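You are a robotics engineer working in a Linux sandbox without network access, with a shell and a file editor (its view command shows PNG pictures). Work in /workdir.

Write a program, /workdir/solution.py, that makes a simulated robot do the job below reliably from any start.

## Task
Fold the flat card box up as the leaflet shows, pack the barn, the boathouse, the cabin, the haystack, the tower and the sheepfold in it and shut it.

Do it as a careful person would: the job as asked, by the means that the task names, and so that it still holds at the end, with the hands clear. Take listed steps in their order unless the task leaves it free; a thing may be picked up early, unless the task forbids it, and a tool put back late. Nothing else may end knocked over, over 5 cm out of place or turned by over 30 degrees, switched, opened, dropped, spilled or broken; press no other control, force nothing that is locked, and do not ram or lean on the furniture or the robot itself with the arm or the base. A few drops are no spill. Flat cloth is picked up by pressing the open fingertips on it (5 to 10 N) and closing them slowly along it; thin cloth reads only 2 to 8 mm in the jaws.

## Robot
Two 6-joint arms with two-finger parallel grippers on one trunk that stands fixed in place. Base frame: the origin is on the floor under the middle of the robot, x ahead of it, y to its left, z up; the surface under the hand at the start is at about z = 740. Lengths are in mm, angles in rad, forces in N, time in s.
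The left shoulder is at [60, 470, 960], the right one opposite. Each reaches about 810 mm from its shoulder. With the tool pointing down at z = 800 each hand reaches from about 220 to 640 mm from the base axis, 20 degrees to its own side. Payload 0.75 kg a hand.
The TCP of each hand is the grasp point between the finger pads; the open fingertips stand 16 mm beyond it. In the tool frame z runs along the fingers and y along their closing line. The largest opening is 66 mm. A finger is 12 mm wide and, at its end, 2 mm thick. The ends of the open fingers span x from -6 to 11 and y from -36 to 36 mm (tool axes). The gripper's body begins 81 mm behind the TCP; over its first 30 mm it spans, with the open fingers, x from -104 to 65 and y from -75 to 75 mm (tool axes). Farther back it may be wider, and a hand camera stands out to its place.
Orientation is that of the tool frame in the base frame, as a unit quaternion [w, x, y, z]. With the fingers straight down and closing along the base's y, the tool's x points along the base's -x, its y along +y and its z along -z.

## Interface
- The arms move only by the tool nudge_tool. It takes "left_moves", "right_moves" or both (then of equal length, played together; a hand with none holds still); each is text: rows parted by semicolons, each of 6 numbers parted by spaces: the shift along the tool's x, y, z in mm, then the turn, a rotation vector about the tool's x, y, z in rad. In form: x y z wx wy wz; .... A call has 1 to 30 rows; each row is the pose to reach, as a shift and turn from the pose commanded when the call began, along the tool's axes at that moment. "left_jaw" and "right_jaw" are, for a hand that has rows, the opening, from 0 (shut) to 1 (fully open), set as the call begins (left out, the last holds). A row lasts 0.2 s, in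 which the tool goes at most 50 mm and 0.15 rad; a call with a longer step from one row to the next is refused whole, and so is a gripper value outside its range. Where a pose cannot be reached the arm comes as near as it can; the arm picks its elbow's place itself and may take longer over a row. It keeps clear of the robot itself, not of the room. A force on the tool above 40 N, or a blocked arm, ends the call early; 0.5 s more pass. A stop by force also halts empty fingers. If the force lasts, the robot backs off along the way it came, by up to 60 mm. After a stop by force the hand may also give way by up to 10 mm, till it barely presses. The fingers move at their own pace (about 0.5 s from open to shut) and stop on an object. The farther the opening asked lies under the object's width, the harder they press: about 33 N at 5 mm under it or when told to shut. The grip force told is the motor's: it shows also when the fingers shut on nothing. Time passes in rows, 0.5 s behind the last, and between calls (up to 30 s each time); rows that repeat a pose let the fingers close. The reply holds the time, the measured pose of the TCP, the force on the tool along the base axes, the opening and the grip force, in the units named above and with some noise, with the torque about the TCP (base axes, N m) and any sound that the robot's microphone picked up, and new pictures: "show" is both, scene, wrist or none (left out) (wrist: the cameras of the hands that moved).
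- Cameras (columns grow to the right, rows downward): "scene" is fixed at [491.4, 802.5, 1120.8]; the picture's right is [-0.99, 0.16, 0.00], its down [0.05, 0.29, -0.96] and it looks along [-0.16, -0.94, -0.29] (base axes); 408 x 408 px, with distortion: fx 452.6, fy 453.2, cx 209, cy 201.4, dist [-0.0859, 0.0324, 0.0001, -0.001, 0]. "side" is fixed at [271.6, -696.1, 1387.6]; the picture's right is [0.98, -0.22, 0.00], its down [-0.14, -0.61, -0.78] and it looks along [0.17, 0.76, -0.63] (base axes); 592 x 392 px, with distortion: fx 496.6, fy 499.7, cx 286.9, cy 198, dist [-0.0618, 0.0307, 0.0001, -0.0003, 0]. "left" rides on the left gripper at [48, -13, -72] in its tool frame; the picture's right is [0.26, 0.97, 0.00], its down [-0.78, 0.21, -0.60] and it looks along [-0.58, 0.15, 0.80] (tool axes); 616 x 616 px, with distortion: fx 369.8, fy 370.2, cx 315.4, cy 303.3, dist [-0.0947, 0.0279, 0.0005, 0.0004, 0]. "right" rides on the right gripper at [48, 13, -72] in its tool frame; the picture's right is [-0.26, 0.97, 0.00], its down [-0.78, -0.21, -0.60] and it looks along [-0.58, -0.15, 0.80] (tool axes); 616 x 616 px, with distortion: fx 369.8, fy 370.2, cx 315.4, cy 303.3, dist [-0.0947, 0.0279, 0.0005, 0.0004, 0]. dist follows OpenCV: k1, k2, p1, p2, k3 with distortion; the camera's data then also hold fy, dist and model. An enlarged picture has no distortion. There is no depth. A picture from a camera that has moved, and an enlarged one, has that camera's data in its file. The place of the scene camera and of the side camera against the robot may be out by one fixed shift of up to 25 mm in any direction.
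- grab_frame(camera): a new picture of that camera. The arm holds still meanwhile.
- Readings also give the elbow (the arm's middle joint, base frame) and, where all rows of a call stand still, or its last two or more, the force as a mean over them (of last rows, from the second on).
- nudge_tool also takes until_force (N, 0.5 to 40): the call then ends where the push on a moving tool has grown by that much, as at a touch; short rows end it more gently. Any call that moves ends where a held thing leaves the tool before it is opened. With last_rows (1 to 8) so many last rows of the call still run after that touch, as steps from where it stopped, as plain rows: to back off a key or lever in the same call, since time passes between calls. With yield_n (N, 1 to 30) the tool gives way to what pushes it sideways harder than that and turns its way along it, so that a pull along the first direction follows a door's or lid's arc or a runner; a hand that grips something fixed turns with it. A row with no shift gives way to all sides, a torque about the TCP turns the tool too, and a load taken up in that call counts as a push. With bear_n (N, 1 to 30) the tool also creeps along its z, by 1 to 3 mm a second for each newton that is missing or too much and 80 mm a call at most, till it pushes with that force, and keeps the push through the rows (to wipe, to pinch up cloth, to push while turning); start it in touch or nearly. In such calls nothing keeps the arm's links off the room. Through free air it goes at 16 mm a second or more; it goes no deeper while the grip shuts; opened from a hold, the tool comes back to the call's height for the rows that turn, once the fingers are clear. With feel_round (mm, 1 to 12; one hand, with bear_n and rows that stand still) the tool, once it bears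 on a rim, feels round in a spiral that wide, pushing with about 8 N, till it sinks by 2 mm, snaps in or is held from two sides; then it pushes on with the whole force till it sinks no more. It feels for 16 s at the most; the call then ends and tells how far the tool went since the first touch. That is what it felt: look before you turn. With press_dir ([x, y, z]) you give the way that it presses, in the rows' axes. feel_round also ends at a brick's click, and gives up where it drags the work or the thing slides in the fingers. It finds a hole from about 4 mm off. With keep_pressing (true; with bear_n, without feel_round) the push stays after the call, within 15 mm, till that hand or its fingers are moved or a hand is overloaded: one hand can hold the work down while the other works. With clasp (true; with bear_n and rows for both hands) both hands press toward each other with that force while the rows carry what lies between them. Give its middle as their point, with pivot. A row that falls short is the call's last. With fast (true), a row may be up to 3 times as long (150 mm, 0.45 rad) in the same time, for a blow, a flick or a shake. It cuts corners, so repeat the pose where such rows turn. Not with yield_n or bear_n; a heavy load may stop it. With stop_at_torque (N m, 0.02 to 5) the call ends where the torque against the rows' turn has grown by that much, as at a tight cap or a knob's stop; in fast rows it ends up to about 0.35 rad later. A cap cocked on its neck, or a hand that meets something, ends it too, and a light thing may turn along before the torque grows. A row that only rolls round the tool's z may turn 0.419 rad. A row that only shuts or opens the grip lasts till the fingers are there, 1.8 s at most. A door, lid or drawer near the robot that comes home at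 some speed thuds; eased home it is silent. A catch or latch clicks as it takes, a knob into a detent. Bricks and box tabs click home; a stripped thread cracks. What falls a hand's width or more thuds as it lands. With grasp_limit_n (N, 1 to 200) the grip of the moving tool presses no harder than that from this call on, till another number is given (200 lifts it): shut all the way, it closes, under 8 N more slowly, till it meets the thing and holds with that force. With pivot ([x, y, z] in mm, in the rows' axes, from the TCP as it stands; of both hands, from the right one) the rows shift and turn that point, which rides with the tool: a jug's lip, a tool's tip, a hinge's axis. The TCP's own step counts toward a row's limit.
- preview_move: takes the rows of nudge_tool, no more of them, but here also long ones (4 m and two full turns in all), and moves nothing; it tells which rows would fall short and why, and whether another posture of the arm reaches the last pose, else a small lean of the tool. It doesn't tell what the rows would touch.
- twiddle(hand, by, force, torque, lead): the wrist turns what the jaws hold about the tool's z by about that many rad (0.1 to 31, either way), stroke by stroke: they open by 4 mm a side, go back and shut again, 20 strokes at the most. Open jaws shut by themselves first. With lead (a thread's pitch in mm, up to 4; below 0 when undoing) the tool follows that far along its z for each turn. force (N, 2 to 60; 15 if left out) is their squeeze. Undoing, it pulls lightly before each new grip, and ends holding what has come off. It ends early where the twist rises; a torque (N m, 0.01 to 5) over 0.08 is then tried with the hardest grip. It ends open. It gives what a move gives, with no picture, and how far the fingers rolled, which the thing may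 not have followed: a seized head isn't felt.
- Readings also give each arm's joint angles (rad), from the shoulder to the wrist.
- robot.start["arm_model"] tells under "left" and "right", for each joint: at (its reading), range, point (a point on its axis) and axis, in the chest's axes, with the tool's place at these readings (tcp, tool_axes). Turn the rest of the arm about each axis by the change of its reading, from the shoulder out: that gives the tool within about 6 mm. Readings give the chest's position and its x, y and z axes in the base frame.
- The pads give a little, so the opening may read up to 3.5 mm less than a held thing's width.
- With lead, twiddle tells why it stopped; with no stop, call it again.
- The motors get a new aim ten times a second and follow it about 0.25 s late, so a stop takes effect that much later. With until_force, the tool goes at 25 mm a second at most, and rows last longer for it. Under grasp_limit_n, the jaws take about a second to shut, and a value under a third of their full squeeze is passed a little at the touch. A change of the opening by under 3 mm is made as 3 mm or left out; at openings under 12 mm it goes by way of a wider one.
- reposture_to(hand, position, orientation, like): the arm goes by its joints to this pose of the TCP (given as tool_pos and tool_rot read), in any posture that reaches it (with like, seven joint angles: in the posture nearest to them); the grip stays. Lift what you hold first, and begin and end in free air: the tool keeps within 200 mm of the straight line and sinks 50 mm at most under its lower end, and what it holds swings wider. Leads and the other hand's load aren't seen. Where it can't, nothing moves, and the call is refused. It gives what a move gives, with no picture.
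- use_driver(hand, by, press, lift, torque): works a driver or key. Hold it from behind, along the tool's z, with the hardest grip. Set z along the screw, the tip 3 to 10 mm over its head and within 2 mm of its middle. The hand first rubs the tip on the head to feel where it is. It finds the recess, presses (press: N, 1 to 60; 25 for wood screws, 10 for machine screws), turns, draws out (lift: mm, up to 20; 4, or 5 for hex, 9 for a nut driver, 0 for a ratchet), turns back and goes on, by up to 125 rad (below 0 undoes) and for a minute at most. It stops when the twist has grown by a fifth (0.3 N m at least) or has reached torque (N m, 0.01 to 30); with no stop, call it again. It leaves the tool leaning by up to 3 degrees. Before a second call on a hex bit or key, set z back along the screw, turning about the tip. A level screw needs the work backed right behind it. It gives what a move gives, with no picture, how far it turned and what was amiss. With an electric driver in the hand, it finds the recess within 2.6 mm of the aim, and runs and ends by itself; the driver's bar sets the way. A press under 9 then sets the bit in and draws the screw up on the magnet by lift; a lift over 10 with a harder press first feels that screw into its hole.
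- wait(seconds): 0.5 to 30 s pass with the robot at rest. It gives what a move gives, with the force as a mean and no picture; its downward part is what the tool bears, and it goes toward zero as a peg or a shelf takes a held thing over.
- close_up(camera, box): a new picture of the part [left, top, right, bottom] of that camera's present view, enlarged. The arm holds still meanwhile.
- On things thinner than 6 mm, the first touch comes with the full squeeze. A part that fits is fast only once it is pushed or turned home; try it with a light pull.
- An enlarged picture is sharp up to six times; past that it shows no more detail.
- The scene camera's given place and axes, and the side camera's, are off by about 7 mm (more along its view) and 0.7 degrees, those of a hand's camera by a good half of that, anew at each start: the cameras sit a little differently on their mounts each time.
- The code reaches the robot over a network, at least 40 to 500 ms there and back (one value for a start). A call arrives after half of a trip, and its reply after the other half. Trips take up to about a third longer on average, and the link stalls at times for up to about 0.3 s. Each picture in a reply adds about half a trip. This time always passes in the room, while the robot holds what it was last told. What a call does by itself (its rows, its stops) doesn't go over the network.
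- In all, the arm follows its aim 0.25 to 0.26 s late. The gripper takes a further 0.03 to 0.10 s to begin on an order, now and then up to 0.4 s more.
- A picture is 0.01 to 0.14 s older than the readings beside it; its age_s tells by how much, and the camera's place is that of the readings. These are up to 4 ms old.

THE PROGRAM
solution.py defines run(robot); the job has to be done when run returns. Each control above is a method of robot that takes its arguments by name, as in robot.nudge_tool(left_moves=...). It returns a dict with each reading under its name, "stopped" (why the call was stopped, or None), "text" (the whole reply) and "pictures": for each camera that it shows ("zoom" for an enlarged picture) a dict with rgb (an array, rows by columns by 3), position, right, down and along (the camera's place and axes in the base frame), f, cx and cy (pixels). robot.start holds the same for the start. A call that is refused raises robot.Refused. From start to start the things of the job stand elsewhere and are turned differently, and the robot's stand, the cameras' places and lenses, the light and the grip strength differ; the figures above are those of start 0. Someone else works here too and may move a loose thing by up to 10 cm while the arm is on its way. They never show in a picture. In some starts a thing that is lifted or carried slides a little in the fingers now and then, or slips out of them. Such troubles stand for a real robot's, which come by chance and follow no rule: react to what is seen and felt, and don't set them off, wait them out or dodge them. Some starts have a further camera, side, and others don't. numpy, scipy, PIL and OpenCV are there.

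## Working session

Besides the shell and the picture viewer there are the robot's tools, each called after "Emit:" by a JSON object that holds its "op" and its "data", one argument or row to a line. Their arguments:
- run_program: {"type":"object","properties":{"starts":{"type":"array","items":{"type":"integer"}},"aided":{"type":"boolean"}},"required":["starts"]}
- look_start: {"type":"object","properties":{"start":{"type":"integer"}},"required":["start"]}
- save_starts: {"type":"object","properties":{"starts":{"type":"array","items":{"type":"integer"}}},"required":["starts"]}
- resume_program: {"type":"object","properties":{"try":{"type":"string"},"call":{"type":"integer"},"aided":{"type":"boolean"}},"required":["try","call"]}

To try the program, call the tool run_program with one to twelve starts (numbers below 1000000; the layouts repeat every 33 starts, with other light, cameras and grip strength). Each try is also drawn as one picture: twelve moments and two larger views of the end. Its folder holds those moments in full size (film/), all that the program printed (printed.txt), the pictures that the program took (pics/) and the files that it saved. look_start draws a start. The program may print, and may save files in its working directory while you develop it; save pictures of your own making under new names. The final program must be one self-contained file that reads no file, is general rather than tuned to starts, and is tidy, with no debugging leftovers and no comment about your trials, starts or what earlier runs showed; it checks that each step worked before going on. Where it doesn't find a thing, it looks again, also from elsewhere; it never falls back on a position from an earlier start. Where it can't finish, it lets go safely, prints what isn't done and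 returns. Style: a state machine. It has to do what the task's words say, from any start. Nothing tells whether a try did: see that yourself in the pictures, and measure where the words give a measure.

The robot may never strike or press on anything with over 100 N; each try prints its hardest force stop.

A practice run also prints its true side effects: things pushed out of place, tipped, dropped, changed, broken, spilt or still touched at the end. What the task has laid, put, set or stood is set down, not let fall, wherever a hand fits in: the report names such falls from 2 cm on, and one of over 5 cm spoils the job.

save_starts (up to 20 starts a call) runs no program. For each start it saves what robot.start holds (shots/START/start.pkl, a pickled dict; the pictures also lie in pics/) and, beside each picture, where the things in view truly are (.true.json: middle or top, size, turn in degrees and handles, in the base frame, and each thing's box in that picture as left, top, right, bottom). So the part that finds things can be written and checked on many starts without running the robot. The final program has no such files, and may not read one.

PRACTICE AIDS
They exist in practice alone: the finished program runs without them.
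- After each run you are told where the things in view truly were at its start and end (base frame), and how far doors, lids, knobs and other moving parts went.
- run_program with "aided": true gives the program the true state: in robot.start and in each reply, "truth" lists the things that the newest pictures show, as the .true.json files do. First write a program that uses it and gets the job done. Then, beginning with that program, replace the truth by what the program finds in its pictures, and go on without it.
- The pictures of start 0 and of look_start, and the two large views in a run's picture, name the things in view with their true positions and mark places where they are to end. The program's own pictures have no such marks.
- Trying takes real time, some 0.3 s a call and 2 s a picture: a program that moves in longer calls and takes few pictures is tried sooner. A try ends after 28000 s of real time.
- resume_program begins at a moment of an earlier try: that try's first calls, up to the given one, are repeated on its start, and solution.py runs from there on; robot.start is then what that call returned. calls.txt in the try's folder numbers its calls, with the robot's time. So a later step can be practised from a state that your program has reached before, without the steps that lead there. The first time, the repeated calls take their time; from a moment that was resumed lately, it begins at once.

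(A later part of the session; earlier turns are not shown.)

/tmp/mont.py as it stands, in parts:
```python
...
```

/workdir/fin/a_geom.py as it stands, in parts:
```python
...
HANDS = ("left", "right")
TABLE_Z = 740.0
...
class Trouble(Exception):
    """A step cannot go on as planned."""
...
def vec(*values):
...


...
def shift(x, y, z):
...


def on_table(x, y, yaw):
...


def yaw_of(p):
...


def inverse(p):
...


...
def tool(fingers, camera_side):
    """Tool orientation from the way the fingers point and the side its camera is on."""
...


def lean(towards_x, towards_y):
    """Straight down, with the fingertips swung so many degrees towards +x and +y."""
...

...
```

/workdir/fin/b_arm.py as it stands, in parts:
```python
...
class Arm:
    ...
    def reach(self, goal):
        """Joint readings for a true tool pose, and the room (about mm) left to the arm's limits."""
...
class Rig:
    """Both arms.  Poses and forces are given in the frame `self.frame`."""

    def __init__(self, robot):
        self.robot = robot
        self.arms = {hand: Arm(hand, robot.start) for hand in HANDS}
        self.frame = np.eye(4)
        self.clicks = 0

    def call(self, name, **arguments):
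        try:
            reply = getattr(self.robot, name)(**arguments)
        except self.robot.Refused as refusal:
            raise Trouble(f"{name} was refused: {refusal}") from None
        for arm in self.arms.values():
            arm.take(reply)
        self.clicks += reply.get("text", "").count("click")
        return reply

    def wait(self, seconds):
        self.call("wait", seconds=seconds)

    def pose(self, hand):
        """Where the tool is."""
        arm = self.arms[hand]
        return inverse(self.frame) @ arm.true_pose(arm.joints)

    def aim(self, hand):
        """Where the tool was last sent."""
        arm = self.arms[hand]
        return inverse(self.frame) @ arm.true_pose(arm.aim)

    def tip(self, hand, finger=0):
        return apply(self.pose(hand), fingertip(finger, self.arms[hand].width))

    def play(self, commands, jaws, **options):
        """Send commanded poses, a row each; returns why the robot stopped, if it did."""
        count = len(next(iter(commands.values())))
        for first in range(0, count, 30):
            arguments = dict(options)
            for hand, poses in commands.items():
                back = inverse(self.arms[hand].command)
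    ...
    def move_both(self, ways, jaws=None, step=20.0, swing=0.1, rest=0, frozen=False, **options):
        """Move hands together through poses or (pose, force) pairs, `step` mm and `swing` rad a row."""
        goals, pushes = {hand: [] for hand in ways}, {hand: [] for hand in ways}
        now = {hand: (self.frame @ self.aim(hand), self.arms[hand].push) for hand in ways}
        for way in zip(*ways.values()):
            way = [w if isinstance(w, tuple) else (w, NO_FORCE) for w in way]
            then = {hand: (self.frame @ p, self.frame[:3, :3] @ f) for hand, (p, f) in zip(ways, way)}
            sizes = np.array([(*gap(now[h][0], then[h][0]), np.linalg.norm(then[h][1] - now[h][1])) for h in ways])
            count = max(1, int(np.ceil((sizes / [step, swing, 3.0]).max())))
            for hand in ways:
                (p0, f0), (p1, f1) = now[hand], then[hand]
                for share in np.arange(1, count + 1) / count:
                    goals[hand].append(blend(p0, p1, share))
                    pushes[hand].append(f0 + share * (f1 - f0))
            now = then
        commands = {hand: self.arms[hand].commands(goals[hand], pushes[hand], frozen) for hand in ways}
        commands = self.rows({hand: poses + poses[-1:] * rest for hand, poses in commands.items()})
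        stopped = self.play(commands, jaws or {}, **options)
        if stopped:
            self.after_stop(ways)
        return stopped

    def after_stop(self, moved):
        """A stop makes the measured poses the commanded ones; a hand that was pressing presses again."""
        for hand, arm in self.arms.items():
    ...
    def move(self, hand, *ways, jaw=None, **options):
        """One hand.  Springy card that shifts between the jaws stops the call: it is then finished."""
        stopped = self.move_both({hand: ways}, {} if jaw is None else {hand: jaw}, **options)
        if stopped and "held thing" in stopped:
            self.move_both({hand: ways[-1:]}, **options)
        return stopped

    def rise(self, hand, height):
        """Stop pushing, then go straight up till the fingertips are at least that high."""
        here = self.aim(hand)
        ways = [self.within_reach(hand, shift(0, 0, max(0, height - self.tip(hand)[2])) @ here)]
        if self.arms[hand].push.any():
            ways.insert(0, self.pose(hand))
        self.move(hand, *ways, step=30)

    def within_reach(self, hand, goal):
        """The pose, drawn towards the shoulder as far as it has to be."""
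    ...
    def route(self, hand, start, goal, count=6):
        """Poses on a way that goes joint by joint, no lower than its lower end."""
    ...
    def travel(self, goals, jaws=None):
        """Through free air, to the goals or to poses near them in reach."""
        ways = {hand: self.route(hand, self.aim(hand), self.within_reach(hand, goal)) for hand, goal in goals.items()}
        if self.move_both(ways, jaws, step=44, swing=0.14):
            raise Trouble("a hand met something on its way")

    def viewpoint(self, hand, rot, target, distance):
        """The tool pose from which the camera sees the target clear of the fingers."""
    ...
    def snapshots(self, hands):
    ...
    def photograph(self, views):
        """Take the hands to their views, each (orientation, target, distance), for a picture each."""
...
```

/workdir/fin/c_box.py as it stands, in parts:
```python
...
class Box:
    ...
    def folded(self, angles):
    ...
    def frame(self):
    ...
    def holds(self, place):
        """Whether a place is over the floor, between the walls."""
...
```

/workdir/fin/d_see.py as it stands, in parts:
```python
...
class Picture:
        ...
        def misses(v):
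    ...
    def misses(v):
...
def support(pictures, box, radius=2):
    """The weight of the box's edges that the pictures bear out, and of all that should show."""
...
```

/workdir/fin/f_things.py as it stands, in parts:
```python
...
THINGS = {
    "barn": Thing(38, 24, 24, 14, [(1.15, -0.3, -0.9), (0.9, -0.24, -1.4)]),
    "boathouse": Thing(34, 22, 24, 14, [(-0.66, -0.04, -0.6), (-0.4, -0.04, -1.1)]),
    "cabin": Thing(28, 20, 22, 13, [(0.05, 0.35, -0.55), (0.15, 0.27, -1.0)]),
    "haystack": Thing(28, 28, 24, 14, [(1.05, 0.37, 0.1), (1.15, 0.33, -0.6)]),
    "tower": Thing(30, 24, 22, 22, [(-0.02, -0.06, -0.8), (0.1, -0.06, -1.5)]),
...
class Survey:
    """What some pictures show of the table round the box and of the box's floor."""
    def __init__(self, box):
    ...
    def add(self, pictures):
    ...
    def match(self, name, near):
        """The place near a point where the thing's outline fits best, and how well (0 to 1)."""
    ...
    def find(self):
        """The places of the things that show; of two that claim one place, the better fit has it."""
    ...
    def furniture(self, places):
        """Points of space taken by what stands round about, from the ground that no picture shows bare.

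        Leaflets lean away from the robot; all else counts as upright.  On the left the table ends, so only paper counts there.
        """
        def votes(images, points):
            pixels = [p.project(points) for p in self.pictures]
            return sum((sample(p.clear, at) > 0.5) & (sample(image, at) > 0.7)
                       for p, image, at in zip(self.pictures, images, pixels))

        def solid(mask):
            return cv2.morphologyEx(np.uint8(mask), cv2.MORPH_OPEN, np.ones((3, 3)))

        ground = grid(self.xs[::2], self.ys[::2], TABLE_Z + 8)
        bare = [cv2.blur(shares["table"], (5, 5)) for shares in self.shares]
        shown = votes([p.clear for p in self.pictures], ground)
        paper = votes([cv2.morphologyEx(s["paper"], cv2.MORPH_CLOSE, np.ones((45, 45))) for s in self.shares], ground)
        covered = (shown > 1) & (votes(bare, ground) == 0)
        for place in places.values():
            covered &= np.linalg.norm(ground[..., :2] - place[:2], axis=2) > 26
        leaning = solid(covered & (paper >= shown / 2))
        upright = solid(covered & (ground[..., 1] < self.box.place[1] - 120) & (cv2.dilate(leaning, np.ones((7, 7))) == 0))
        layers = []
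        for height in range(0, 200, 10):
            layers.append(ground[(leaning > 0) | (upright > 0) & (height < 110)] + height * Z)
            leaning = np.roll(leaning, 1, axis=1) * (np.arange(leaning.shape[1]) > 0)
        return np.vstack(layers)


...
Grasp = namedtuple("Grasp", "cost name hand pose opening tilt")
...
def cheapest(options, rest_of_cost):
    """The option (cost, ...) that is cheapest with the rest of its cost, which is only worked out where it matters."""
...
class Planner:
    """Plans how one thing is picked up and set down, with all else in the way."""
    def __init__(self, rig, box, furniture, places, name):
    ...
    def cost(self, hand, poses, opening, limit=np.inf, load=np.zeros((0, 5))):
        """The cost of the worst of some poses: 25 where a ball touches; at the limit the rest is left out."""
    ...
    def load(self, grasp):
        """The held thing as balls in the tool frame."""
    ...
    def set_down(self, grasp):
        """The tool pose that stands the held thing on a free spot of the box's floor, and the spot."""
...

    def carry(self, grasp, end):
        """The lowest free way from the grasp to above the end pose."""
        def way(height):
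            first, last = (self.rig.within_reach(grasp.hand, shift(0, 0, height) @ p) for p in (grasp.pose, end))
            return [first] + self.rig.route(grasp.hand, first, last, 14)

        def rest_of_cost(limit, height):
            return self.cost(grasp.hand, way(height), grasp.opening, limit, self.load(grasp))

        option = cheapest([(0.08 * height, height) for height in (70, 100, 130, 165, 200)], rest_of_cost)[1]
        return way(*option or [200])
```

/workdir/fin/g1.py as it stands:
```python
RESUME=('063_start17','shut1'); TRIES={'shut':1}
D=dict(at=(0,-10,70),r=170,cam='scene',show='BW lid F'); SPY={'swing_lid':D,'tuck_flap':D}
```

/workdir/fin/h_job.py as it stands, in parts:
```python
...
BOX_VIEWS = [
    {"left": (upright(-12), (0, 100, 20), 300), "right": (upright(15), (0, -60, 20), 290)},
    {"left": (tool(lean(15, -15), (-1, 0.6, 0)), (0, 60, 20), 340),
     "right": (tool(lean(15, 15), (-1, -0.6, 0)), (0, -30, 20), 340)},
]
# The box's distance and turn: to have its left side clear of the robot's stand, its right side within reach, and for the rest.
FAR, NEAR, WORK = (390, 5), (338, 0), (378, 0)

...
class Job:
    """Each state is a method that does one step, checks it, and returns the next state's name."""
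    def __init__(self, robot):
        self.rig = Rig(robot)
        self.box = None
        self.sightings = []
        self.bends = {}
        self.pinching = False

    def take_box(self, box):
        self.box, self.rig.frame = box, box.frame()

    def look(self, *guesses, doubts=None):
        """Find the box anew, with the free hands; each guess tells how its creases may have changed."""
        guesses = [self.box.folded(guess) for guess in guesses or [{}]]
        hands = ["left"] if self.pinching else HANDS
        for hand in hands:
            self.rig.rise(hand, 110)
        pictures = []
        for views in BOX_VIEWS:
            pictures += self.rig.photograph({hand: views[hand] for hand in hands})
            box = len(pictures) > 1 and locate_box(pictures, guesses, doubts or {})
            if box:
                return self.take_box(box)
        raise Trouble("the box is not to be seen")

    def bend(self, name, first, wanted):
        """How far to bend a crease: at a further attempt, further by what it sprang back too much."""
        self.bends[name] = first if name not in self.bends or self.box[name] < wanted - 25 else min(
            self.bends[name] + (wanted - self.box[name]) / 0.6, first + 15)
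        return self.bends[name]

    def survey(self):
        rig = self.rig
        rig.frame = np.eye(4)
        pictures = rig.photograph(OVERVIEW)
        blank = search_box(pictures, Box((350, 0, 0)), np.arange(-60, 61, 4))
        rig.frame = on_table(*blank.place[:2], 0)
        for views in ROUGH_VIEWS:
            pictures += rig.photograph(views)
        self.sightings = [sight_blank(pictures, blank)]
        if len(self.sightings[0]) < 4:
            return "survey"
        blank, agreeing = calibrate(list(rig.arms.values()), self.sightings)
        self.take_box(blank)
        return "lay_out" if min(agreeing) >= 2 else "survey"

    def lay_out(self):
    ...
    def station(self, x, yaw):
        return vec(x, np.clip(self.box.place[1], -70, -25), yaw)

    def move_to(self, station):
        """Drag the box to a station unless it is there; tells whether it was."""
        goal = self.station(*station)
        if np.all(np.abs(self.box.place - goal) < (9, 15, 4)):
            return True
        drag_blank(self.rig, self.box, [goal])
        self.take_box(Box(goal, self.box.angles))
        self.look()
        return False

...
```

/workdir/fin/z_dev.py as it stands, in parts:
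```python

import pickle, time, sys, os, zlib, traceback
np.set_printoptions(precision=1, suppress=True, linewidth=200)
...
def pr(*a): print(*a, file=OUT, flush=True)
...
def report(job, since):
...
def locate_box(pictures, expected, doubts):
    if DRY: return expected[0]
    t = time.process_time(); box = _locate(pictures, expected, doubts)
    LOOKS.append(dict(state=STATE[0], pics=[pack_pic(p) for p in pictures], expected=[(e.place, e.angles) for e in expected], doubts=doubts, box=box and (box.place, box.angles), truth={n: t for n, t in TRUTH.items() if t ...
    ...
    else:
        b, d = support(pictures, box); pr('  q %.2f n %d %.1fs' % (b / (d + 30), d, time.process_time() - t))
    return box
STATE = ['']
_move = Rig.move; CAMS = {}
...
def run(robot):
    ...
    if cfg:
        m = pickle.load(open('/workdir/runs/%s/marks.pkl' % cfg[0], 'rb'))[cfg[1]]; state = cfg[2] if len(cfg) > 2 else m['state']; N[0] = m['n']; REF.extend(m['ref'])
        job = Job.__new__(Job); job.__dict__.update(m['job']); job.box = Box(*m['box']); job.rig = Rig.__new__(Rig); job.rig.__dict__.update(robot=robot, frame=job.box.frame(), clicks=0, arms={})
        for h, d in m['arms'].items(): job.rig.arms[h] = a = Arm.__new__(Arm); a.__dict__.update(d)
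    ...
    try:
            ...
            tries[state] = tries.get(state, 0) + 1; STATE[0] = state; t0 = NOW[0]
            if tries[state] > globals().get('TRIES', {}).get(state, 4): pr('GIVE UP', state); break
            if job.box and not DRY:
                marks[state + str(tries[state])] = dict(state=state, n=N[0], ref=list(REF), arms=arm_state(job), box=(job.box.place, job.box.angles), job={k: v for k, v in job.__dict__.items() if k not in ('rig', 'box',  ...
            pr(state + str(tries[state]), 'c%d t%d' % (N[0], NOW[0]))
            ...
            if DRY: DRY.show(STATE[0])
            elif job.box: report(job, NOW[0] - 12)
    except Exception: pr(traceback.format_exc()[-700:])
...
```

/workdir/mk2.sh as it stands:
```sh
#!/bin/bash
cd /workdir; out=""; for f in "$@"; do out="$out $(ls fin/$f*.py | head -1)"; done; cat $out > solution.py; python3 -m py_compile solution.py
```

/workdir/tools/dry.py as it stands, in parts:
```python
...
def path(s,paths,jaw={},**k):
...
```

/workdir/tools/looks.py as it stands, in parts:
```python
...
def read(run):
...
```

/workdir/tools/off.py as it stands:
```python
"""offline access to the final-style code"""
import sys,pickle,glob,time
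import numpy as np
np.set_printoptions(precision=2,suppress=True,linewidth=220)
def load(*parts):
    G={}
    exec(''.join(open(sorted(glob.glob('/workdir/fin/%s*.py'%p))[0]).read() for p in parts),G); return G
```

View /workdir/v/a.png

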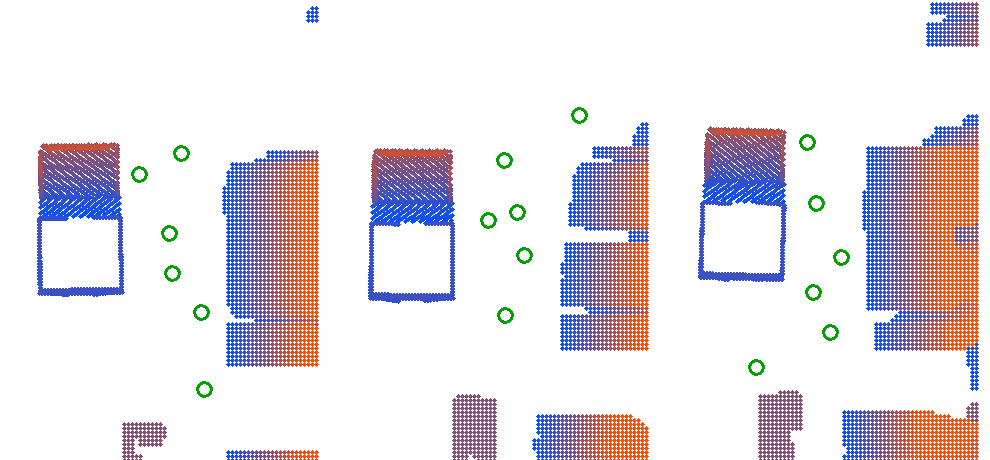

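```bash
cd /workdir && grep -H STOP runs/05[5-9]*/o.txt runs/06*/o.txt | sed 's/runs.//; s/.o.txt//' | cut -c1-110 | head -40; cat runs/063_start28/o.txt | cut -c1-170; cat o.sh; cat tools/dry2.py
```

```text
056_start0:  STOP c171 stopped in row 5 (right hand): the held thing left the tool; the comma move 356 980
056_start0:  STOP c174 stopped in row 3 (right hand): the held thing left the tool; the comma move 356 982
056_start0:  STOP c199 stopped in row 2 (right hand): the force on the tool passed its limit  move 356 980
056_start0:  STOP c201 stopped in row 9 (right hand): the force on the tool passed its limit  move 356 980
056_start0:  STOP c203 stopped in row 10 (right hand): the force on the tool passed its limit move 356 982
056_start0:  STOP c205 stopped in row 9 (right hand): the force on the tool passed its limit  move 356 982
056_start0:  STOP c207 stopped in row 11 (right hand): the force on the tool passed its limit move 356 982
056_start0:  STOP c209 stopped in row 4 (right hand): the force on the tool passed its limit  move 356 984
056_start0:  STOP c211 stopped in row 4 (right hand): the force on the tool passed its limit  move 356 984
056_start0:  STOP c213 stopped in row 5 (right hand): the force on the tool passed its limit  move 356 984
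056_start0:  STOP c215 stopped in row 23 (right hand): the force on the tool passed its limit move 356 985
056_start0:  STOP c233 stopped in row 5 (right hand): the force on the tool passed its limit  move 356 980
056_start0:  STOP c235 stopped in row 10 (right hand): the force on the tool passed its limit move 356 980
056_start0:  STOP c237 stopped in row 9 (right hand): the force on the tool passed its limit  move 356 982
056_start0:  STOP c239 stopped in row 11 (right hand): the force on the tool passed its limit move 356 982
056_start0:  STOP c241 stopped in row 12 (right hand): the force on the tool passed its limit move 356 982
056_start0:  STOP c243 stopped in row 4 (right hand): the force on the tool passed its limit  move 356 984
056_start0:  STOP c245 stopped in row 5 (right hand): the force on the tool passed its limit  move 356 984
056_start0:  STOP c247 stopped in row 5 (right hand): the force on the tool passed its limit  move 356 984
056_start0:  STOP c249 stopped in row 24 (right hand): the force on the tool passed its limit move 356 985
056_start0:  STOP c267 stopped in row 3 (right hand): the force on the tool passed its limit  move 356 980
056_start0:  STOP c269 stopped in row 10 (right hand): the force on the tool passed its limit move 356 980
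056_start0:  STOP c271 stopped in row 10 (right hand): the force on the tool passed its limit move 356 982
056_start0:  STOP c273 stopped in row 12 (right hand): the force on the tool passed its limit move 356 982
056_start0:  STOP c275 stopped in row 11 (right hand): the force on the tool passed its limit move 356 982
056_start0:  STOP c277 stopped in row 5 (right hand): the force on the tool passed its limit  move 356 984
056_start0:  STOP c279 stopped in row 6 (right hand): the force on the tool passed its limit  move 356 984
056_start0:  STOP c281 stopped in row 6 (right hand): the force on the tool passed its limit  move 356 984
056_start0:  STOP c283 stopped in row 23 (right hand): the force on the tool passed its limit move 356 985
056_start15:  STOP c145 stopped in row 2 (right hand): the force on the tool passed its limit  move 356 958
056_start15:  STOP c147 stopped in row 4 (right hand): the force on the tool passed its limit  move 356 960
056_start15:  STOP c165 stopped in row 2 (right hand): the force on the tool passed its limit  move 356 958
056_start15:  STOP c167 stopped in row 3 (right hand): the force on the tool passed its limit  move 356 960
056_start15:  STOP c185 stopped in row 2 (right hand): the force on the tool passed its limit  move 356 958
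056_start15:  STOP c187 stopped in row 4 (right hand): the force on the tool passed its limit  move 356 960
056_start15:  STOP c205 stopped in row 2 (right hand): the force on the tool passed its limit  move 356 958
056_start15:  STOP c207 stopped in row 4 (right hand): the force on the tool passed its limit  move 356 960
056_start19:  STOP c160 stopped in row 3 (right hand): the held thing left the tool; the comma move 356 980
056_start19:  STOP c163 stopped in row 4 (right hand): the held thing left the tool; the comma move 356 982
056_start19:  STOP c229 stopped in row 3 (left hand): the held thing left the tool; the comman move 356 1089
survey1 c0 t0
  box [ 357.7 -121.9   -1.9] [0. 0. 0.] 
lay_out1 c6 t13
  box [390. -70.   5.]  
measure1 c12 t30
  box [387.4 -75.3   3.9] [0. 0. 0.] 
left_side1 c28 t75
  q 0.91 n 770 1.8s
  box [389.  -78.5   4.4] [-0.4 -0.2 -0.5] LS 93= LFE -39= LBE -37/-39
right_side1 c54 t145
  q 0.92 n 813 0.2s
  box [343.  -70.5   1.9] [ 0.7 -0.2  0.1] LS 93= LFE -39= LBE -38=
right_side2 c64 t170
  q 0.92 n 814 1.9s
  box [343.2 -73.2   1.2] [-0.2  0.1 -0.7] RS 96 LS 93= RFE -45= LFE -39= RBE -44 LBE -37/-39
front_ears1 c91 t238
  q 0.92 n 793 0.2s
  box [376.7 -71.1   1.2] [ 0.4 -0.8 -0.7] RS 95 LS 93= RFE -45= LFE -39= RBE -44 LBE -38=
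front_ears2 c101 t262
  q 0.92 n 807 0.7s
  box [377.4 -73.3   1.1] [ 0.  -0.9 -0.8] RS 87 LS 93= RFE 87= LFE -39= RBE -43 LBE -37/-39
front_ears3 c117 t309
  q 0.83 n 798 0.9s
  box [379.2 -75.4   1.1] [-0.2 -1.1 -0.8] RS 88 LS 93/87 RFE 88/86 LFE 89/87 RBE -44 LBE -38=
front_ears4 c133 t356
  box [379.2 -75.4   1.1] [-0.2 -1.1 -0.8] RS 88 LS 93/87 RFE 88/86 LFE 89/87 RBE -44 LBE -38=
front_wall1 c133 t356
  q 0.85 n 826 0.5s
  box [380.2 -76.1   1. ] [-0.2 -0.8 -0.9] RS 88 LS 94/88 RFE 86= LFE 85= RBE -43 LBE -38= FW 53/50 WT 24/29 IW 2=
roll_over1 c153 t406
  STOP c163 row 2 (right hand): the held thing left the  994
  c175 heard: click, click
  q 0.89 n 717 0.5s
  box [380.7 -77.9   0.8] [-0.7 -0.6 -0. ] RS 90 LS 91= RFE 83/90 LFE 86/90 RBE -44 LBE -37/-39 FW 90= WT 93/95 IW 87/84
back_ears1 c179 t466
  q 0.89 n 748 0.9s
  box [381.8 -80.1   0.9] [ 0.4 -0.8 -0. ] RS 90= LS 91= RFE 82/90 LFE 81/90 RBE 91= LBE -38 FW 91= WT 94= IW 87=
back_ears2 c193 t504
  q 0.89 n 788 0.9s
  box [381.1 -80.2   0.8] [-0.3 -0.9 -0.1] RS 90= LS 90= RFE 80/90 LFE 81/90 RBE 91 LBE 92= FW 91= WT 95= IW 86=
back_ears3 c203 t536
  box [381.1 -80.2   0.8] [-0.3 -0.9 -0.1] RS 90= LS 90= RFE 80/90 LFE 81/90 RBE 91 LBE 92= FW 91= WT 95= IW 86=
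back_wall1 c203 t536
  q 0.84 n 816 0.5s
  box [382.3 -83.4   0.4] [-0.1 -0.1 -0.5] RS 90= LS 90= RFE 79/90 LFE 80/90 RBE 89 LBE 89/92 FW 91= WT 96= IW 86= BW 41 lid 1
wings1 c216 t572
  STOP c228 row 4 (left hand): the held thing left the t 1107
  STOP c230 row 2 (left hand): the held thing left the t 1107
  q 0.83 n 837 0.8s
  box [380.7 -81.4   1.8] [ 0.3 -0.  -0.1] RS 90= LS 90= RFE 79/90 LFE 80/90 RBE 88 LBE 89/92 FW 90= WT 97/94 IW 84/86 BW 41 lid 1 RW 93
wings2 c239 t630
  STOP c251 row 4 (left hand): the held thing left the t 1107
  STOP c254 row 3 (left hand): the held thing left the t 1107
  q 0.85 n 954 0.9s
  box [383.7 -81.4  -0.3] [ 0.3 -0.1 -0.2] RS 90= LS 90= RFE 78/90 LFE 81/90 RBE 88 LBE 89 FW 91= WT 97/94 IW 84/86 BW 41 lid 1 RW 94 LW 95=
wings3 c263 t689
  box [383.7 -81.4  -0.3] [ 0.3 -0.1 -0.2] RS 90= LS 90= RFE 78/90 LFE 81/90 RBE 88 LBE 89 FW 91= WT 97/94 IW 84/86 BW 41 lid 1 RW 94 LW 95=
flap1 c263 t689
  q 0.86 n 1020 0.6s
  q 0.85 n 909 0.3s
  box [383.5 -80.6  -0.3] [ 0.1 -0.2 -0.2] RS 90= LS 91= RFE 82/90 LFE 82/90 RBE 90 LBE 91 FW 90= WT 96/93 IW 84/86 BW 41 lid 2/0 RW 93= LW 95= F 59=
pack1 c282 t729
  q 0.86 n 901 0.3s
  box [383.  -81.2  -0.3] [-0.4 -0.8 -0.2] RS 90 LS 91= RFE 82/90 LFE 83/90 RBE 90 LBE 91= FW 90= WT 96/93 IW 84/86 BW 40/42 lid 2/0 RW 93= LW 95= F 59=
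shut1 c294 t753
  q 0.85 n 720 1.3s
  box [381.2 -88.3   0.1] [-1.2  0.1 -0.7] RS 89 LS 91 RFE 83/90 LFE 85/90 RBE 85 LBE 85 FW 89= WT 97/94 IW 84/86 BW 88= lid 91/93 RW 93 LW 94 F 95/85
end c314 t803 cpu 20
#!/bin/bash
cd /workdir; d=$(ls -d runs/* | tail -1); echo $d; head -${4:-45} $d/o.txt | sed -e "${SED:-s,x,x,}" | cut -c1-220
python3 tools/mont.py v/a.png ${1:-4} ${2:-0.7} $(ls $d/pics/*.png | grep -v /000_ | tail -${3:-12})
"""dry run with a perfect fake robot: reach and clearances per state.  dry2.py start [x y yaw]"""
import sys,pickle,os; sys.path.insert(0,'/workdir/tools'); os.chdir('/tmp')
import numpy as np, clear
from scipy.spatial.transform import Rotation as Ro
class Fake:
    class Refused(Exception): pass
    def __init__(s): s.worst={}; s.t=0; s.quiet=False; s.all={}
    def init(s,n):
        s.start=pickle.load(open('/workdir/shots/%d/start.pkl'%n,'rb')); s.A={h:G['Arm'](h,s.start) for h in('left','right')}; s.P={h:a.reading for h,a in s.A.items()}; s.w={h:66 for h in s.A}; s.t=0; s.n=n
    def reply(s,text=''):
        r=dict(text=text,stopped=None,time=s.t,pictures=s.start['pictures'])
        for h,P in s.P.items():
            q=Ro.from_matrix(P[:3,:3]).as_quat(); r.update({h+'_tool_pos':P[:3,3],h+'_tool_rot':q[[3,0,1,2]],h+'_gripper_width':s.w[h],h+'_ft_force':[0,0,0],h+'_gripper_force':0})
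        return r
    def note(s,k,v):
        if v<s.worst.get(k,(999,))[0]:
            f=sys._getframe(2)
            while f.f_code.co_name in('nudge_tool','call','_c','play','move_both','move','travel','rise','_m'): f=f.f_back
            s.worst[k]=(v,f.f_lineno)
    def nudge_tool(s,**k):
        P0=dict(s.P); R={h:[np.array(r.split(),float) for r in k[h+'_moves'].split(';')] for h in s.P if h+'_moves' in k}; n=len(next(iter(R.values()))); s.t+=0.2*n+0.7
        for h in R:
            if h+'_jaw' in k: s.w[h]=66*k[h+'_jaw']
        for i in range(n):
            for h in R:
                P=P0[h]@G['pose'](G['rotation'](R[h][i][3:]),R[h][i][:3]); d,a=G['gap'](P,s.P[h]); assert d<50 and a<0.15
                s.note('-jump',-np.degrees(np.abs(s.A[h].solve(P)[0]-s.A[h].solve(s.P[h])[0]).max())); s.P[h]=P
            if i%2 and i<n-1: continue
            X={}
            for h,a in s.A.items():
                q,room=a.reach(s.P[h]); X[h]=Y=clear.hand(s.P[h],s.w[h],a.chain(q)[2])
                if h in R:
                    z=Y[(Y[:,0]>405)&(Y[:,1]<-235),2]
                    for kk,v in(('plate',clear.plate(Y)),('table',Y[clear.NF:,2].min()-740),('room',room),('q5',np.degrees(q[4])),('street',z.min()-740 if len(z) else 999)): s.note(kk,v)
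            s.note('hands',clear.between(X['left'],X['right']))
        return s.reply('click' if k.get('grasp_limit_n')==3 else '')
    def wait(s,seconds): s.t+=seconds; return s.reply()
    def show(s,tag):
        if not s.quiet: print('%-11s t%4.0f'%(tag,s.t),' '.join('%s %.0f@%d'%(k,*v) for k,v in sorted(s.worst.items())))
        for k,v in s.worst.items(): s.all[tag,k]=min(s.all.get((tag,k),(999,)),v+(s.n,))
        s.worst={}
F=Fake(); G={'DRY':F}; exec(open('/workdir/solution.py').read(),G); LAY=pickle.load(open('/workdir/tools/lay.pkl','rb'))
G['pr']=lambda *a:print(*a) if 'Traceback' in str(a[0]) or 'Error' in str(a[0]) or 'Trouble' in str(a[0]) else 0
def go(n,off=(0,0,0)):
    F.init(n); b=LAY[n]['flat card box']; Box=G['Box']
    def cur(): return Box([*b['centre'][:2],b['yaw']]) if G['STATE'][0]=='survey' else Box(G['JOB'].box.place+[0,0,off[2]])
    G.update(search_box=lambda *a:cur(),sight_blank=lambda p,b:p,calibrate=lambda a,s:(cur(),[9,9]),Picture=lambda *a:0)
    G['locate_box']=lambda p,e,d:Box(e[0].place+(off if G['STATE'][0]=='right_side' and e[0]['right side'] else 0),e[0].angles)
    G['run'](F)
if __name__=='__main__':
    if sys.argv[1]=='all':
        F.quiet=True; G['UNTIL']='measure'
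        for n in range(33): go(n)
        for k,v in sorted(F.all.items()): print(k,'%.0f line %d start %d'%v)
    else: go(int(sys.argv[1]),np.array(sys.argv[2:5] or [0,0,0],float))
```

```bash
cd /workdir && cp -r fin fin_bak8 && python3 - <<'E'
def sub(p,old,new):
    s=open(p).read(); assert s.count(old)==1,(p,old,s.count(old)); open(p,'w').write(s.replace(old,new))
def between(p,a,b):
    s=open(p).read(); return s[s.index(a):s.index(b) if b else None]
p='fin/b_arm.py'
sub(p,'''        """Move hands together through poses or (pose, force) pairs, `step` mm and `swing` rad a row."""''',
'''        """Move hands together through poses or (pose, force) pairs, `step` mm and `swing` rad a row.

        Tells whether the move was cut short because something left the jaws.
        """''')
sub(p,'''            self.after_stop(ways)
        return stopped
''','''            self.after_stop(ways)
            if "held thing" not in stopped:
                raise Trouble("a hand met something")
        return bool(stopped)
''')
sub(p,between(p,"        stopped = self.move_both({hand: ways}, {} if jaw","    def rise("),
'''        if self.move_both({hand: ways}, {} if jaw is None else {hand: jaw}, **options):
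            self.move_both({hand: ways[-1:]}, **options)

''')
sub(p,'''        if self.move_both(ways, jaws, step=44, swing=0.14):
            raise Trouble("a hand met something on its way")
''','''        if self.move_both(ways, jaws, step=44, swing=0.14):
            self.travel(goals)
''')
p='fin/f_things.py'
sub(p,"        leaning = solid(covered & (paper >= shown / 2))\n","        leaning = cv2.morphologyEx(solid(covered & (paper >= shown / 2)), cv2.MORPH_CLOSE, np.ones((5, 5)))\n")
sub(p,between(p,"    def carry(self, grasp, end):",None),'''    def carry(self, grasp, end):
        """The lowest free way from where the hand is to above the end pose."""
        start = self.rig.aim(grasp.hand)

        def way(height):
            first = self.rig.within_reach(grasp.hand, shift(0, 0, max(0, (grasp.pose - start)[2, 3] + height)) @ start)
            return [first] + self.rig.route(grasp.hand, first, self.rig.within_reach(grasp.hand, shift(0, 0, height) @ end), 14)

        def rest_of_cost(limit, height):
            return self.cost(grasp.hand, way(height), grasp.opening, limit, self.load(grasp))

        option = cheapest([(0.08 * height, height) for height in (70, 100, 130, 165, 200)], rest_of_cost)[1]
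        return way(*option or [200])


PARKED = {"left": pose(tool(lean(15, -25), -X), (280, 250, 1010)), "right": pose(tool(lean(15, 30), -X), (280, -300, 990))}


def hover(rig, grasp):
    """Park the other hand and bring the jaws before the thing, where their camera sees it."""
    before = grasp.pose @ shift(0, 0, -80)
    for hand in HANDS:
        rig.rise(hand, TABLE_Z + 200)
    rig.travel({**PARKED, grasp.hand: shift(0, 0, TABLE_Z + 220 - before[2, 3]) @ before}, {grasp.hand: grasp.opening})
    rig.move(grasp.hand, before, step=30, rest=1)


def close_on(rig, grasp):
    """Tells whether the jaws hold something."""
    rig.move(grasp.hand, grasp.pose @ shift(0, 0, -20), grasp.pose, step=10, rest=1)
    rig.move(grasp.hand, grasp.pose, jaw=0, rest=5, grasp_limit_n=18)
    return rig.arms[grasp.hand].width > 10


def release(rig, hand, there):
    """Lower the held thing till the tool is at a pose, and leave it; tells whether it was still held."""
    dropped = rig.move_both({hand: [shift(0, 0, 15) @ there]}) or rig.move_both({hand: [there]}, step=5, rest=1)
    held = not dropped and rig.arms[hand].width > 10
    rig.move(hand, rig.aim(hand), jaw=rig.arms[hand].width + 10, rest=3, grasp_limit_n=200)
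    rig.move(hand, shift(0, 0, 25) @ there, shift(0, 0, 70) @ there, step=12)
    return held
''')
p='fin/h_job.py'
sub(p,"FAR, NEAR, WORK = (390, 5), (338, 0), (378, 0)","FAR, NEAR, WORK = (390, 5), (331, -2), (378, 0)")
sub(p,"# The box's distance and turn",'''SEARCH_VIEWS = [
    {"left": (tool(lean(22, -12), -X), (190, 170, 0), 360), "right": (tool(lean(22, 12), -X), (190, -130, 0), 360)},
    {"left": (tool(lean(0, -10), -X), (90, 260, 0), 340), "right": (tool(lean(0, 8), -X), (60, -200, 0), 360)},
    {"left": (tool(lean(0, -15), Y), (230, 180, 0), 320), "right": (tool(lean(0, 12), -X), (0, 0, 0), 300)},
    {"left": (tool(lean(0, -12), -X), (0, 0, 0), 320), "right": (tool(lean(12, 15), -Y), (220, -170, 0), 320)},
]
FURTHER_VIEWS = [
    {"left": (tool(lean(0, -40), Y), (0, 200, 0), 330), "right": (tool(lean(-10, 20), -Y), (-70, -150, 0), 320)},
    {"left": (tool(lean(-10, -30), Y), (130, 100, 0), 330), "right": (tool(lean(10, 10), -Y), (150, -270, 0), 320)},
    {"left": (tool(lean(-12, -25), Y), (-100, 120, 0), 330), "right": (tool(lean(0, 30), -Y), (170, -20, 0), 300)},
]
# The box's distance and turn''')
sub(p,"np.clip(self.box.place[1], -70, -25)","np.clip(self.box.place[1], -68, -40)")
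sub(p,"< (9, 15, 4))","< (10, 15, 5))")
sub(p,between(p,"    def __init__(self, robot):","    def bend("),'''    def __init__(self, robot):
        self.rig = Rig(robot)
        self.box = None
        self.sightings = []
        self.bends = {}
        self.pinching = False
        self.places = {}
        self.furniture = None
        self.grasp = None               # of the thing that is held
        self.misses = []                # the names of the things, once for each attempt that failed

    def take_box(self, box):
        for name in self.packed():
            moved = box.frame() @ inverse(self.box.frame()) @ on_table(*self.places[name])
            self.places[name] = vec(*moved[:2, 3], yaw_of(moved))
        self.box, self.rig.frame = box, box.frame()

    def packed(self):
        return [name for name, place in self.places.items() if self.box.holds(place)]

    def look(self, *guesses, doubts=None):
        """Find the box anew, with the free hands; each guess tells how its creases may have changed."""
        self.rig.frame = self.box.frame()
        guesses = [self.box.folded(guess) for guess in guesses or [{}]]
        busy = "right" if self.pinching else self.grasp and self.grasp.hand
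        hands = [hand for hand in HANDS if hand != busy]
        for hand in hands:
            self.rig.rise(hand, 110)
        pictures = []
        for views in BOX_VIEWS:
            pictures += self.rig.photograph({hand: views[hand] for hand in hands})
            box = len(pictures) > 1 and locate_box(pictures, guesses, doubts or {})
            if box:
                self.take_box(box)
                return pictures
        raise Trouble("the box is not to be seen")

''')
sub(p,'''        self.pinching = False
        self.look()
        return "pack"

    def pack(self):
        return "shut"
''','''        self.pinching = False
        return "search"

    def search(self):
        """Look over the table and into the box for the six things, and map what else stands there."""
        pictures = self.look()
        survey = Survey(self.box).add(pictures)
        for more in (SEARCH_VIEWS, FURTHER_VIEWS):
            for views in more:
                survey.add(self.rig.photograph(views))
            found = {**{name: self.places[name] for name in self.packed()}, **survey.find()}
            if len(found) == len(THINGS):
                break
        self.places, self.furniture = found, survey.furniture(found)
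        return "pick"

    def planner(self, name):
        self.rig.frame = np.eye(4)
        return Planner(self.rig, self.box, self.furniture, self.places, name)

    def pick(self):
        """Take the thing that is easiest to get at, after a close look that it is still there."""
        rig, waiting = self.rig, [name for name in self.places if name not in self.packed()]
        if not waiting:
            return "shut" if len(self.places) == len(THINGS) else "search"
        grasps = [grasp for grasp in (self.planner(name).grasp() for name in waiting) if grasp]
        if not grasps:
            raise Trouble("no hand gets at the " + " or the ".join(waiting))
        grasp = min(grasps, key=lambda grasp: grasp.cost + 30 * self.misses.count(grasp.name))
        hover(rig, grasp)
        planned = self.places[grasp.name]
        seen, quality = Survey(self.box).add(rig.snapshots([grasp.hand])).match(grasp.name, planned)
        if quality > 0.35:
            seen[2] = planned[2] + np.clip((seen[2] - planned[2] + 90) % 180 - 90, -8, 8)
            self.places[grasp.name] = seen
            if np.linalg.norm((seen - planned)[:2]) > 8:
                return "pick"
            grasp = grasp._replace(pose=on_table(*seen) @ inverse(on_table(*planned)) @ grasp.pose)
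            if close_on(rig, grasp):
                self.grasp = grasp
                return "place"
            rig.move(grasp.hand, grasp.pose, grasp.pose @ shift(0, 0, -80), jaw=grasp.opening, grasp_limit_n=200)
        self.misses.append(grasp.name)
        return "search"

    def place(self):
        """Carry the held thing over the box, make sure that the box is still there, and stand the thing in it."""
        rig, grasp = self.rig, self.grasp
        planner = self.planner(grasp.name)
        end, spot = planner.set_down(grasp)
        held = not rig.move_both({grasp.hand: planner.carry(grasp, end)}, step=25, swing=0.12)
        if held:
            borne, due = support(rig.snapshots(HANDS), self.box, 5)
            if borne < 0.6 * due:
                rig.rise(grasp.hand, TABLE_Z + 200)
                rig.travel(PARKED)
                self.look()
                return "place"
            held = release(rig, grasp.hand, end)
        rig.move(grasp.hand, rig.aim(grasp.hand), grasp_limit_n=200)
        rig.rise(grasp.hand, TABLE_Z + 180)
        self.grasp = None
        del self.places[grasp.name]
        pictures = self.look()
        seen, quality = Survey(self.box).add(pictures).match(grasp.name, spot)
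        if held and quality > 0.3 and self.box.holds(seen):
            self.places[grasp.name] = seen
            return "pick"
        self.misses.append(grasp.name)
        return "search"
''')
p='fin/z_dev.py'
sub(p,"job = Job.__new__(Job); job.__dict__.update(m['job'])","job = Job.__new__(Job); job.__dict__.update(dict(places={}, furniture=None, grasp=None, misses=[], sightings=[])); job.__dict__.update(m['job']); job.grasp = job.grasp and Grasp(*job.grasp)")
sub(p,"job={k: v for k, v in job.__dict__.items() if k not in ('rig', 'box', 'sightings')})","job=copy.deepcopy({k: tuple(v) if k == 'grasp' and v else v for k, v in job.__dict__.items() if k not in ('rig', 'box', 'sightings')}))")
sub(p,"import pickle,","import copy, pickle,")
sub(p,".get(state, 4)",".get(state, LIMITS.get(state, 4))")
sub(p,"            elif job.box: report(job, NOW[0] - 12)","            elif job.box and STATE[0] not in ('pick', 'place'): report(job, NOW[0] - 12)")
sub(p,"STATE = ['']","""STATE = ['']; LIMITS = dict(wings=8, pick=16, place=16, search=6, front_ears=7, back_ears=6)
def item_error(name, place):
    t = TRUTH.get(name)
    if t is None or place is None or not REF: return ''
    d = place - [*t['centre'][:2], t['yaw']] - REF[0] * [1, 1, 0]; d[2] = (d[2] + 90) % 180 - 90
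    return '%s z%d%s' % (d.round().astype(int), t['centre'][2] - 740, ' old' * (t['at'] < NOW[0] - 30))
def wrap(owner, name, after):
    f = getattr(owner, name) if owner else globals()[name]
    def g(*a, **k):
        out = f(*a, **k); after(out, sys._getframe(1).f_code.co_name, *a); return out
    setattr(owner, name, g) if owner else globals().__setitem__(name, g)
wrap(Survey, 'match', lambda o, by, s, name, near: by != '<listcomp>' and by != 'find' and pr('  match', name, 'q%.2f' % o[1], item_error(name, o[0])))
wrap(Survey, 'find', lambda o, by, s: pr('  found', *['%s%s%s' % (n[:3], p.round().astype(int), item_error(n, p)) for n, p in o.items()]))
wrap(None, 'hover', lambda o, by, r, g: pr('  grasp', g.name, g.hand[0], 'c%.0f t%d o%d' % (g.cost, g.tilt, g.opening), g.pose[:3, 3].round()))
wrap(None, 'close_on', lambda o, by, r, g: pr('  w%.1f' % r.arms[g.hand].width, 'lag', (r.aim(g.hand) - r.pose(g.hand))[:3, 3]))
wrap(None, 'support', lambda o, by, *a: by == 'place' and pr('  support %.2f of %d' % (o[0] / max(o[1], 1), o[1])))""")
sub(p,"        b, d = support(pictures, box); pr('  q %.2f n %d %.1fs' % (b / (d + 30), d, time.process_time() - t))","        b, d = support(pictures, box); b / (d + 30) < 0.75 and pr('  q %.2f n %d %.1fs' % (b / (d + 30), d, time.process_time() - t))")
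E
echo "RESUME=('063_start17','pack1','search'); UNTIL='shut'" > fin/g1.py; ./mk2.sh a_ b_ c_ d_ e_ f_ h_ z_ g1; grep -H '^pack1\|^shut1' runs/063*/o.txt
cat > /tmp/r.py <<'E'
import sys; sys.path.insert(0,'/workdir/tools')
from off import *
import pickle
G=load('a_','b_','c_','d_','e_','f_','h_'); st=pickle.load(open('/workdir/shots/0/start.pkl','rb'))
rig=G['Rig'](type('R',(),dict(start=st)))
for h,p in G['PARKED'].items(): print(h,rig.arms[h].reach(p))
for y in (-80,-40):
  rig.frame=G['on_table'](380,y,0)
  for v in G['SEARCH_VIEWS']+G['FURTHER_VIEWS']+G['BOX_VIEWS']:
    out=[]
    for h in v:
        p=rig.frame@rig.viewpoint(h,*v[h]); q=rig.frame@rig.within_reach(h,rig.viewpoint(h,*v[h])); out+=[q[:3,3].round(),round(rig.arms[h].reach(p)[1])]
    print(*out)
E
python3 /tmp/r.py
```

```text
runs/063_start17/o.txt:pack1 c302 t776
runs/063_start17/o.txt:shut1 c314 t799
runs/063_start28/o.txt:pack1 c282 t729
runs/063_start28/o.txt:shut1 c294 t753
runs/063_start7/o.txt:pack1 c296 t772
runs/063_start7/o.txt:shut1 c308 t795
left (array([ 0.67, -0.43,  2.24,  0.23,  0.88,  0.62]), np.float64(167.08900571122848))
right (array([ 0.39, -0.52,  2.4 ,  0.49,  0.88,  0.21]), np.float64(135.45751786581013))
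[430. 129. 979.] 135 [ 431. -249.  979.] 200
[433. 215. 995.] 112 [ 400. -307. 1015.] 159
[579. 204. 961.] -15 [ 355. -118.  955.] 135
[348. -39. 974.] 15 [ 546. -339.  955.] 114
[371. 305. 907.] 177 [ 339. -338.  951.] 182
[535. 172. 936.] 40 [ 482. -420.  964.] 168
[315. 174. 948.] 205 [ 543. -231.  916.] 84
[353.  58. 975.] 86 [ 357. -188.  963.] 179
[280.  53. 988.] 145 [ 282. -182.  989.] 205
[430. 169. 979.] 160 [ 431. -209.  979.] 181
[433. 255. 995.] 128 [ 400. -267. 1015.] 145
[592. 236. 961.] -1 [355. -78. 955.] 107
[348.   1. 974.] 46 [ 546. -299.  955.] 106
[371. 345. 907.] 175 [ 339. -298.  951.] 189
[535. 212. 936.] 53 [ 482. -380.  964.] 164
[315. 214. 948.] 210 [ 543. -191.  916.] 72
[353.  98. 975.] 114 [ 357. -148.  963.] 156
[280.  93. 988.] 176 [ 282. -142.  989.] 211
```

```bash
cd /workdir && python3 - <<'E'
def sub(p,old,new):
    s=open(p).read(); assert s.count(old)==1,(p,old,s.count(old)); open(p,'w').write(s.replace(old,new))
p='fin/h_job.py'
sub(p,"(tool(lean(0, -40), Y), (0, 200, 0), 330)","(tool(lean(0, -32), Y), (0, 200, 0), 360)")
sub(p,"(130, 100, 0), 330)","(130, 100, 0), 355)")
sub(p,"(170, -20, 0), 300)","(170, -20, 0), 340)")
sub(p,"(-100, 120, 0), 330)","(-100, 120, 0), 340)")
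p='fin/z_dev.py'
sub(p,"""        m = pickle.load(open('/workdir/runs/%s/marks.pkl' % cfg[0], 'rb'))[cfg[1]]; state""","""        ms = [(sum(np.linalg.norm(m['arms'][h]['reading'][:3, 3] - robot.start[h + '_tool_pos']) for h in HANDS), f, k, m) for f in glob.glob('/workdir/runs/%s/marks.pkl' % cfg[0]) for k, m in pickle.load(open(f, 'rb')).items() if k.startswith(cfg[1])]
        d, f, k, m = min(ms, key=lambda x: x[0]); pr('resume', f[14:-10], k, '%.1f' % d); state""")
sub(p,"import copy,","import glob, copy,")
E
cat > tools/ed.py <<'E'
def sub(p,old,new):
    p='/workdir/fin/'+p; s=open(p).read(); assert s.count(old)==1,(p,old,s.count(old)); open(p,'w').write(s.replace(old,new))
def between(p,a,b):
    s=open('/workdir/fin/'+p).read(); i=s.index(a); return s[i:s.index(b,i+1) if b else None]
def swap(p,a,b,new): sub(p,between(p,a,b),new)
E
echo "RESUME=('063_*','pack1','search'); UNTIL='shut'" > fin/g1.py; ./mk2.sh a_ b_ c_ d_ e_ f_ h_ z_ g1; ls runs/063_start17 | head -20
```

```text
calls.txt
film
film.png
looks.pkl
marks.pkl
o.txt
pics
printed.txt
solution.py
```

Emit:
{"op": "resume_program", "data": {
  "try": "063_start17",
  "call": 302,
  "aided": true
}}

```text
start 17: the program ran to its end; ended at 1248 s after 197 calls; force stops 0; side effects: none; picture: runs/067_start17/film.png
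truly, at the start (base frame, mm): flat card box middle [396.0, -165.0, 741.0], turned 28.0 degrees; barn middle [563.0, -101.0, 752.0], turned -91.0 degrees; flat card box inside top [396.0, -163.0, 743.0], turned 28.0 degrees; boathouse middle [557.0, -19.0, 752.0], turned 169.0 degrees; cabin middle [472.0, 94.0, 751.0], turned -131.0 degrees; haystack middle [578.0, 141.0, 752.0], turned -179.0 degrees; tower middle [623.0, -176.0, 751.0], turned -81.0 degrees; sheepfold middle [632.0, -330.0, 748.0], turned 152.0 degrees; flat card box right lid wing middle [387.0, 57.0, 741.0], turned to 0.0 degrees (shut 90.0, open 0.0); flat card box lid middle [304.0, 9.0, 741.0], turned to -0.0 degrees (shut 90.0, open 0.0); flat card box lid flap middle [261.0, 90.0, 741.0], turned to 0.0 degrees (shut 90.0, open 0.0); flat card box right back ear middle [443.0, -26.0, 741.0], turned to 0.0 degrees (shut 90.0, open 0.0); flat card box back wall middle [349.0, -75.0, 741.0], turned to -0.0 degrees (shut 90.0, open 0.0); flat card box left lid wing middle [218.0, -33.0, 741.0], turned to 0.0 degrees (shut 90.0, open 0.0); flat card box left side middle [303.0, -215.0, 741.0], turned to -0.0 degrees (shut 90.0, open 0.0); flat card box left back ear middle [256.0, -126.0, 741.0], turned to 0.0 degrees (shut 90.0, open 0.0)
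truly, at the end (base frame, mm): flat card box middle [380.0, -65.0, 741.0], turned 2.0 degrees; barn middle [378.0, -87.0, 755.0], turned -118.0 degrees; flat card box inside top [380.0, -64.0, 743.0], turned 2.0 degrees; boathouse middle [335.0, -39.0, 755.0], turned -116.0 degrees; cabin middle [419.0, -81.0, 754.0], turned -70.0 degrees; haystack middle [374.0, -32.0, 755.0], turned -180.0 degrees; tower middle [419.0, -37.0, 754.0], turned -67.0 degrees; sheepfold middle [632.0, -330.0, 748.0], turned 152.0 degrees; flat card box lid flap middle [374.0, 151.0, 889.0], turned to 59.2 degrees (shut 90.0, open 0.0); flat card box left lid wing middle [299.0, 89.0, 837.0], turned to 90.5 degrees (shut 90.0, open 0.0); flat card box lid middle [375.0, 102.0, 821.0], turned to 0.2 degrees (shut 90.0, open 0.0); flat card box right front ear middle [434.0, -137.0, 766.0], turned to 89.6 degrees (shut 90.0, open 0.0); box leaflet middle [766.0, -79.0, 873.0], turned -88.0 degrees; green lead middle [373.0, -458.0, 742.0]; flat card box right lid wing middle [453.0, 94.0, 838.0], turned to 89.2 degrees (shut 90.0, open 0.0); flat card box wall top middle [382.0, -139.0, 790.0], turned to 92.8 degrees (shut 90.0, open 0.0)
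truly, parts that move: flat card box right lid wing turns from 90 (shut) to 0 (open) degrees: 0 at the start, 0 to 158.3 on the way, 89.2 at the end; flat card box lid turns from 90 (shut) to 0 (open) degrees: -0 at the start, -4.3 to 4.9 on the way, 0.2 at the end; flat card box lid flap turns from 90 (shut) to 0 (open) degrees: 0 at the start, -14.2 to 107.1 on the way, 59.2 at the end; flat card box right back ear turns from 90 (shut) to 0 (open) degrees: 0 at the start, -78.9 to 154.9 on the way, 90.9 at the end; flat card box back wall turns from 90 (shut) to 0 (open) degrees: -0 at the start, -0.6 to 41.5 on the way, 41.4 at the end; flat card box left lid wing turns from 90 (shut) to 0 (open) degrees: 0 at the start, -0.2 to 159.6 on the way, 90.5 at the end; flat card box left side turns from 90 (shut) to 0 (open) degrees: -0 at the start, -0 to 159.7 on the way, 90.1 at the end; flat card box left back ear turns from 90 (shut) to 0 (open) degrees: 0 at the start, -74.8 to 157.7 on the way, 92.9 at the end
```

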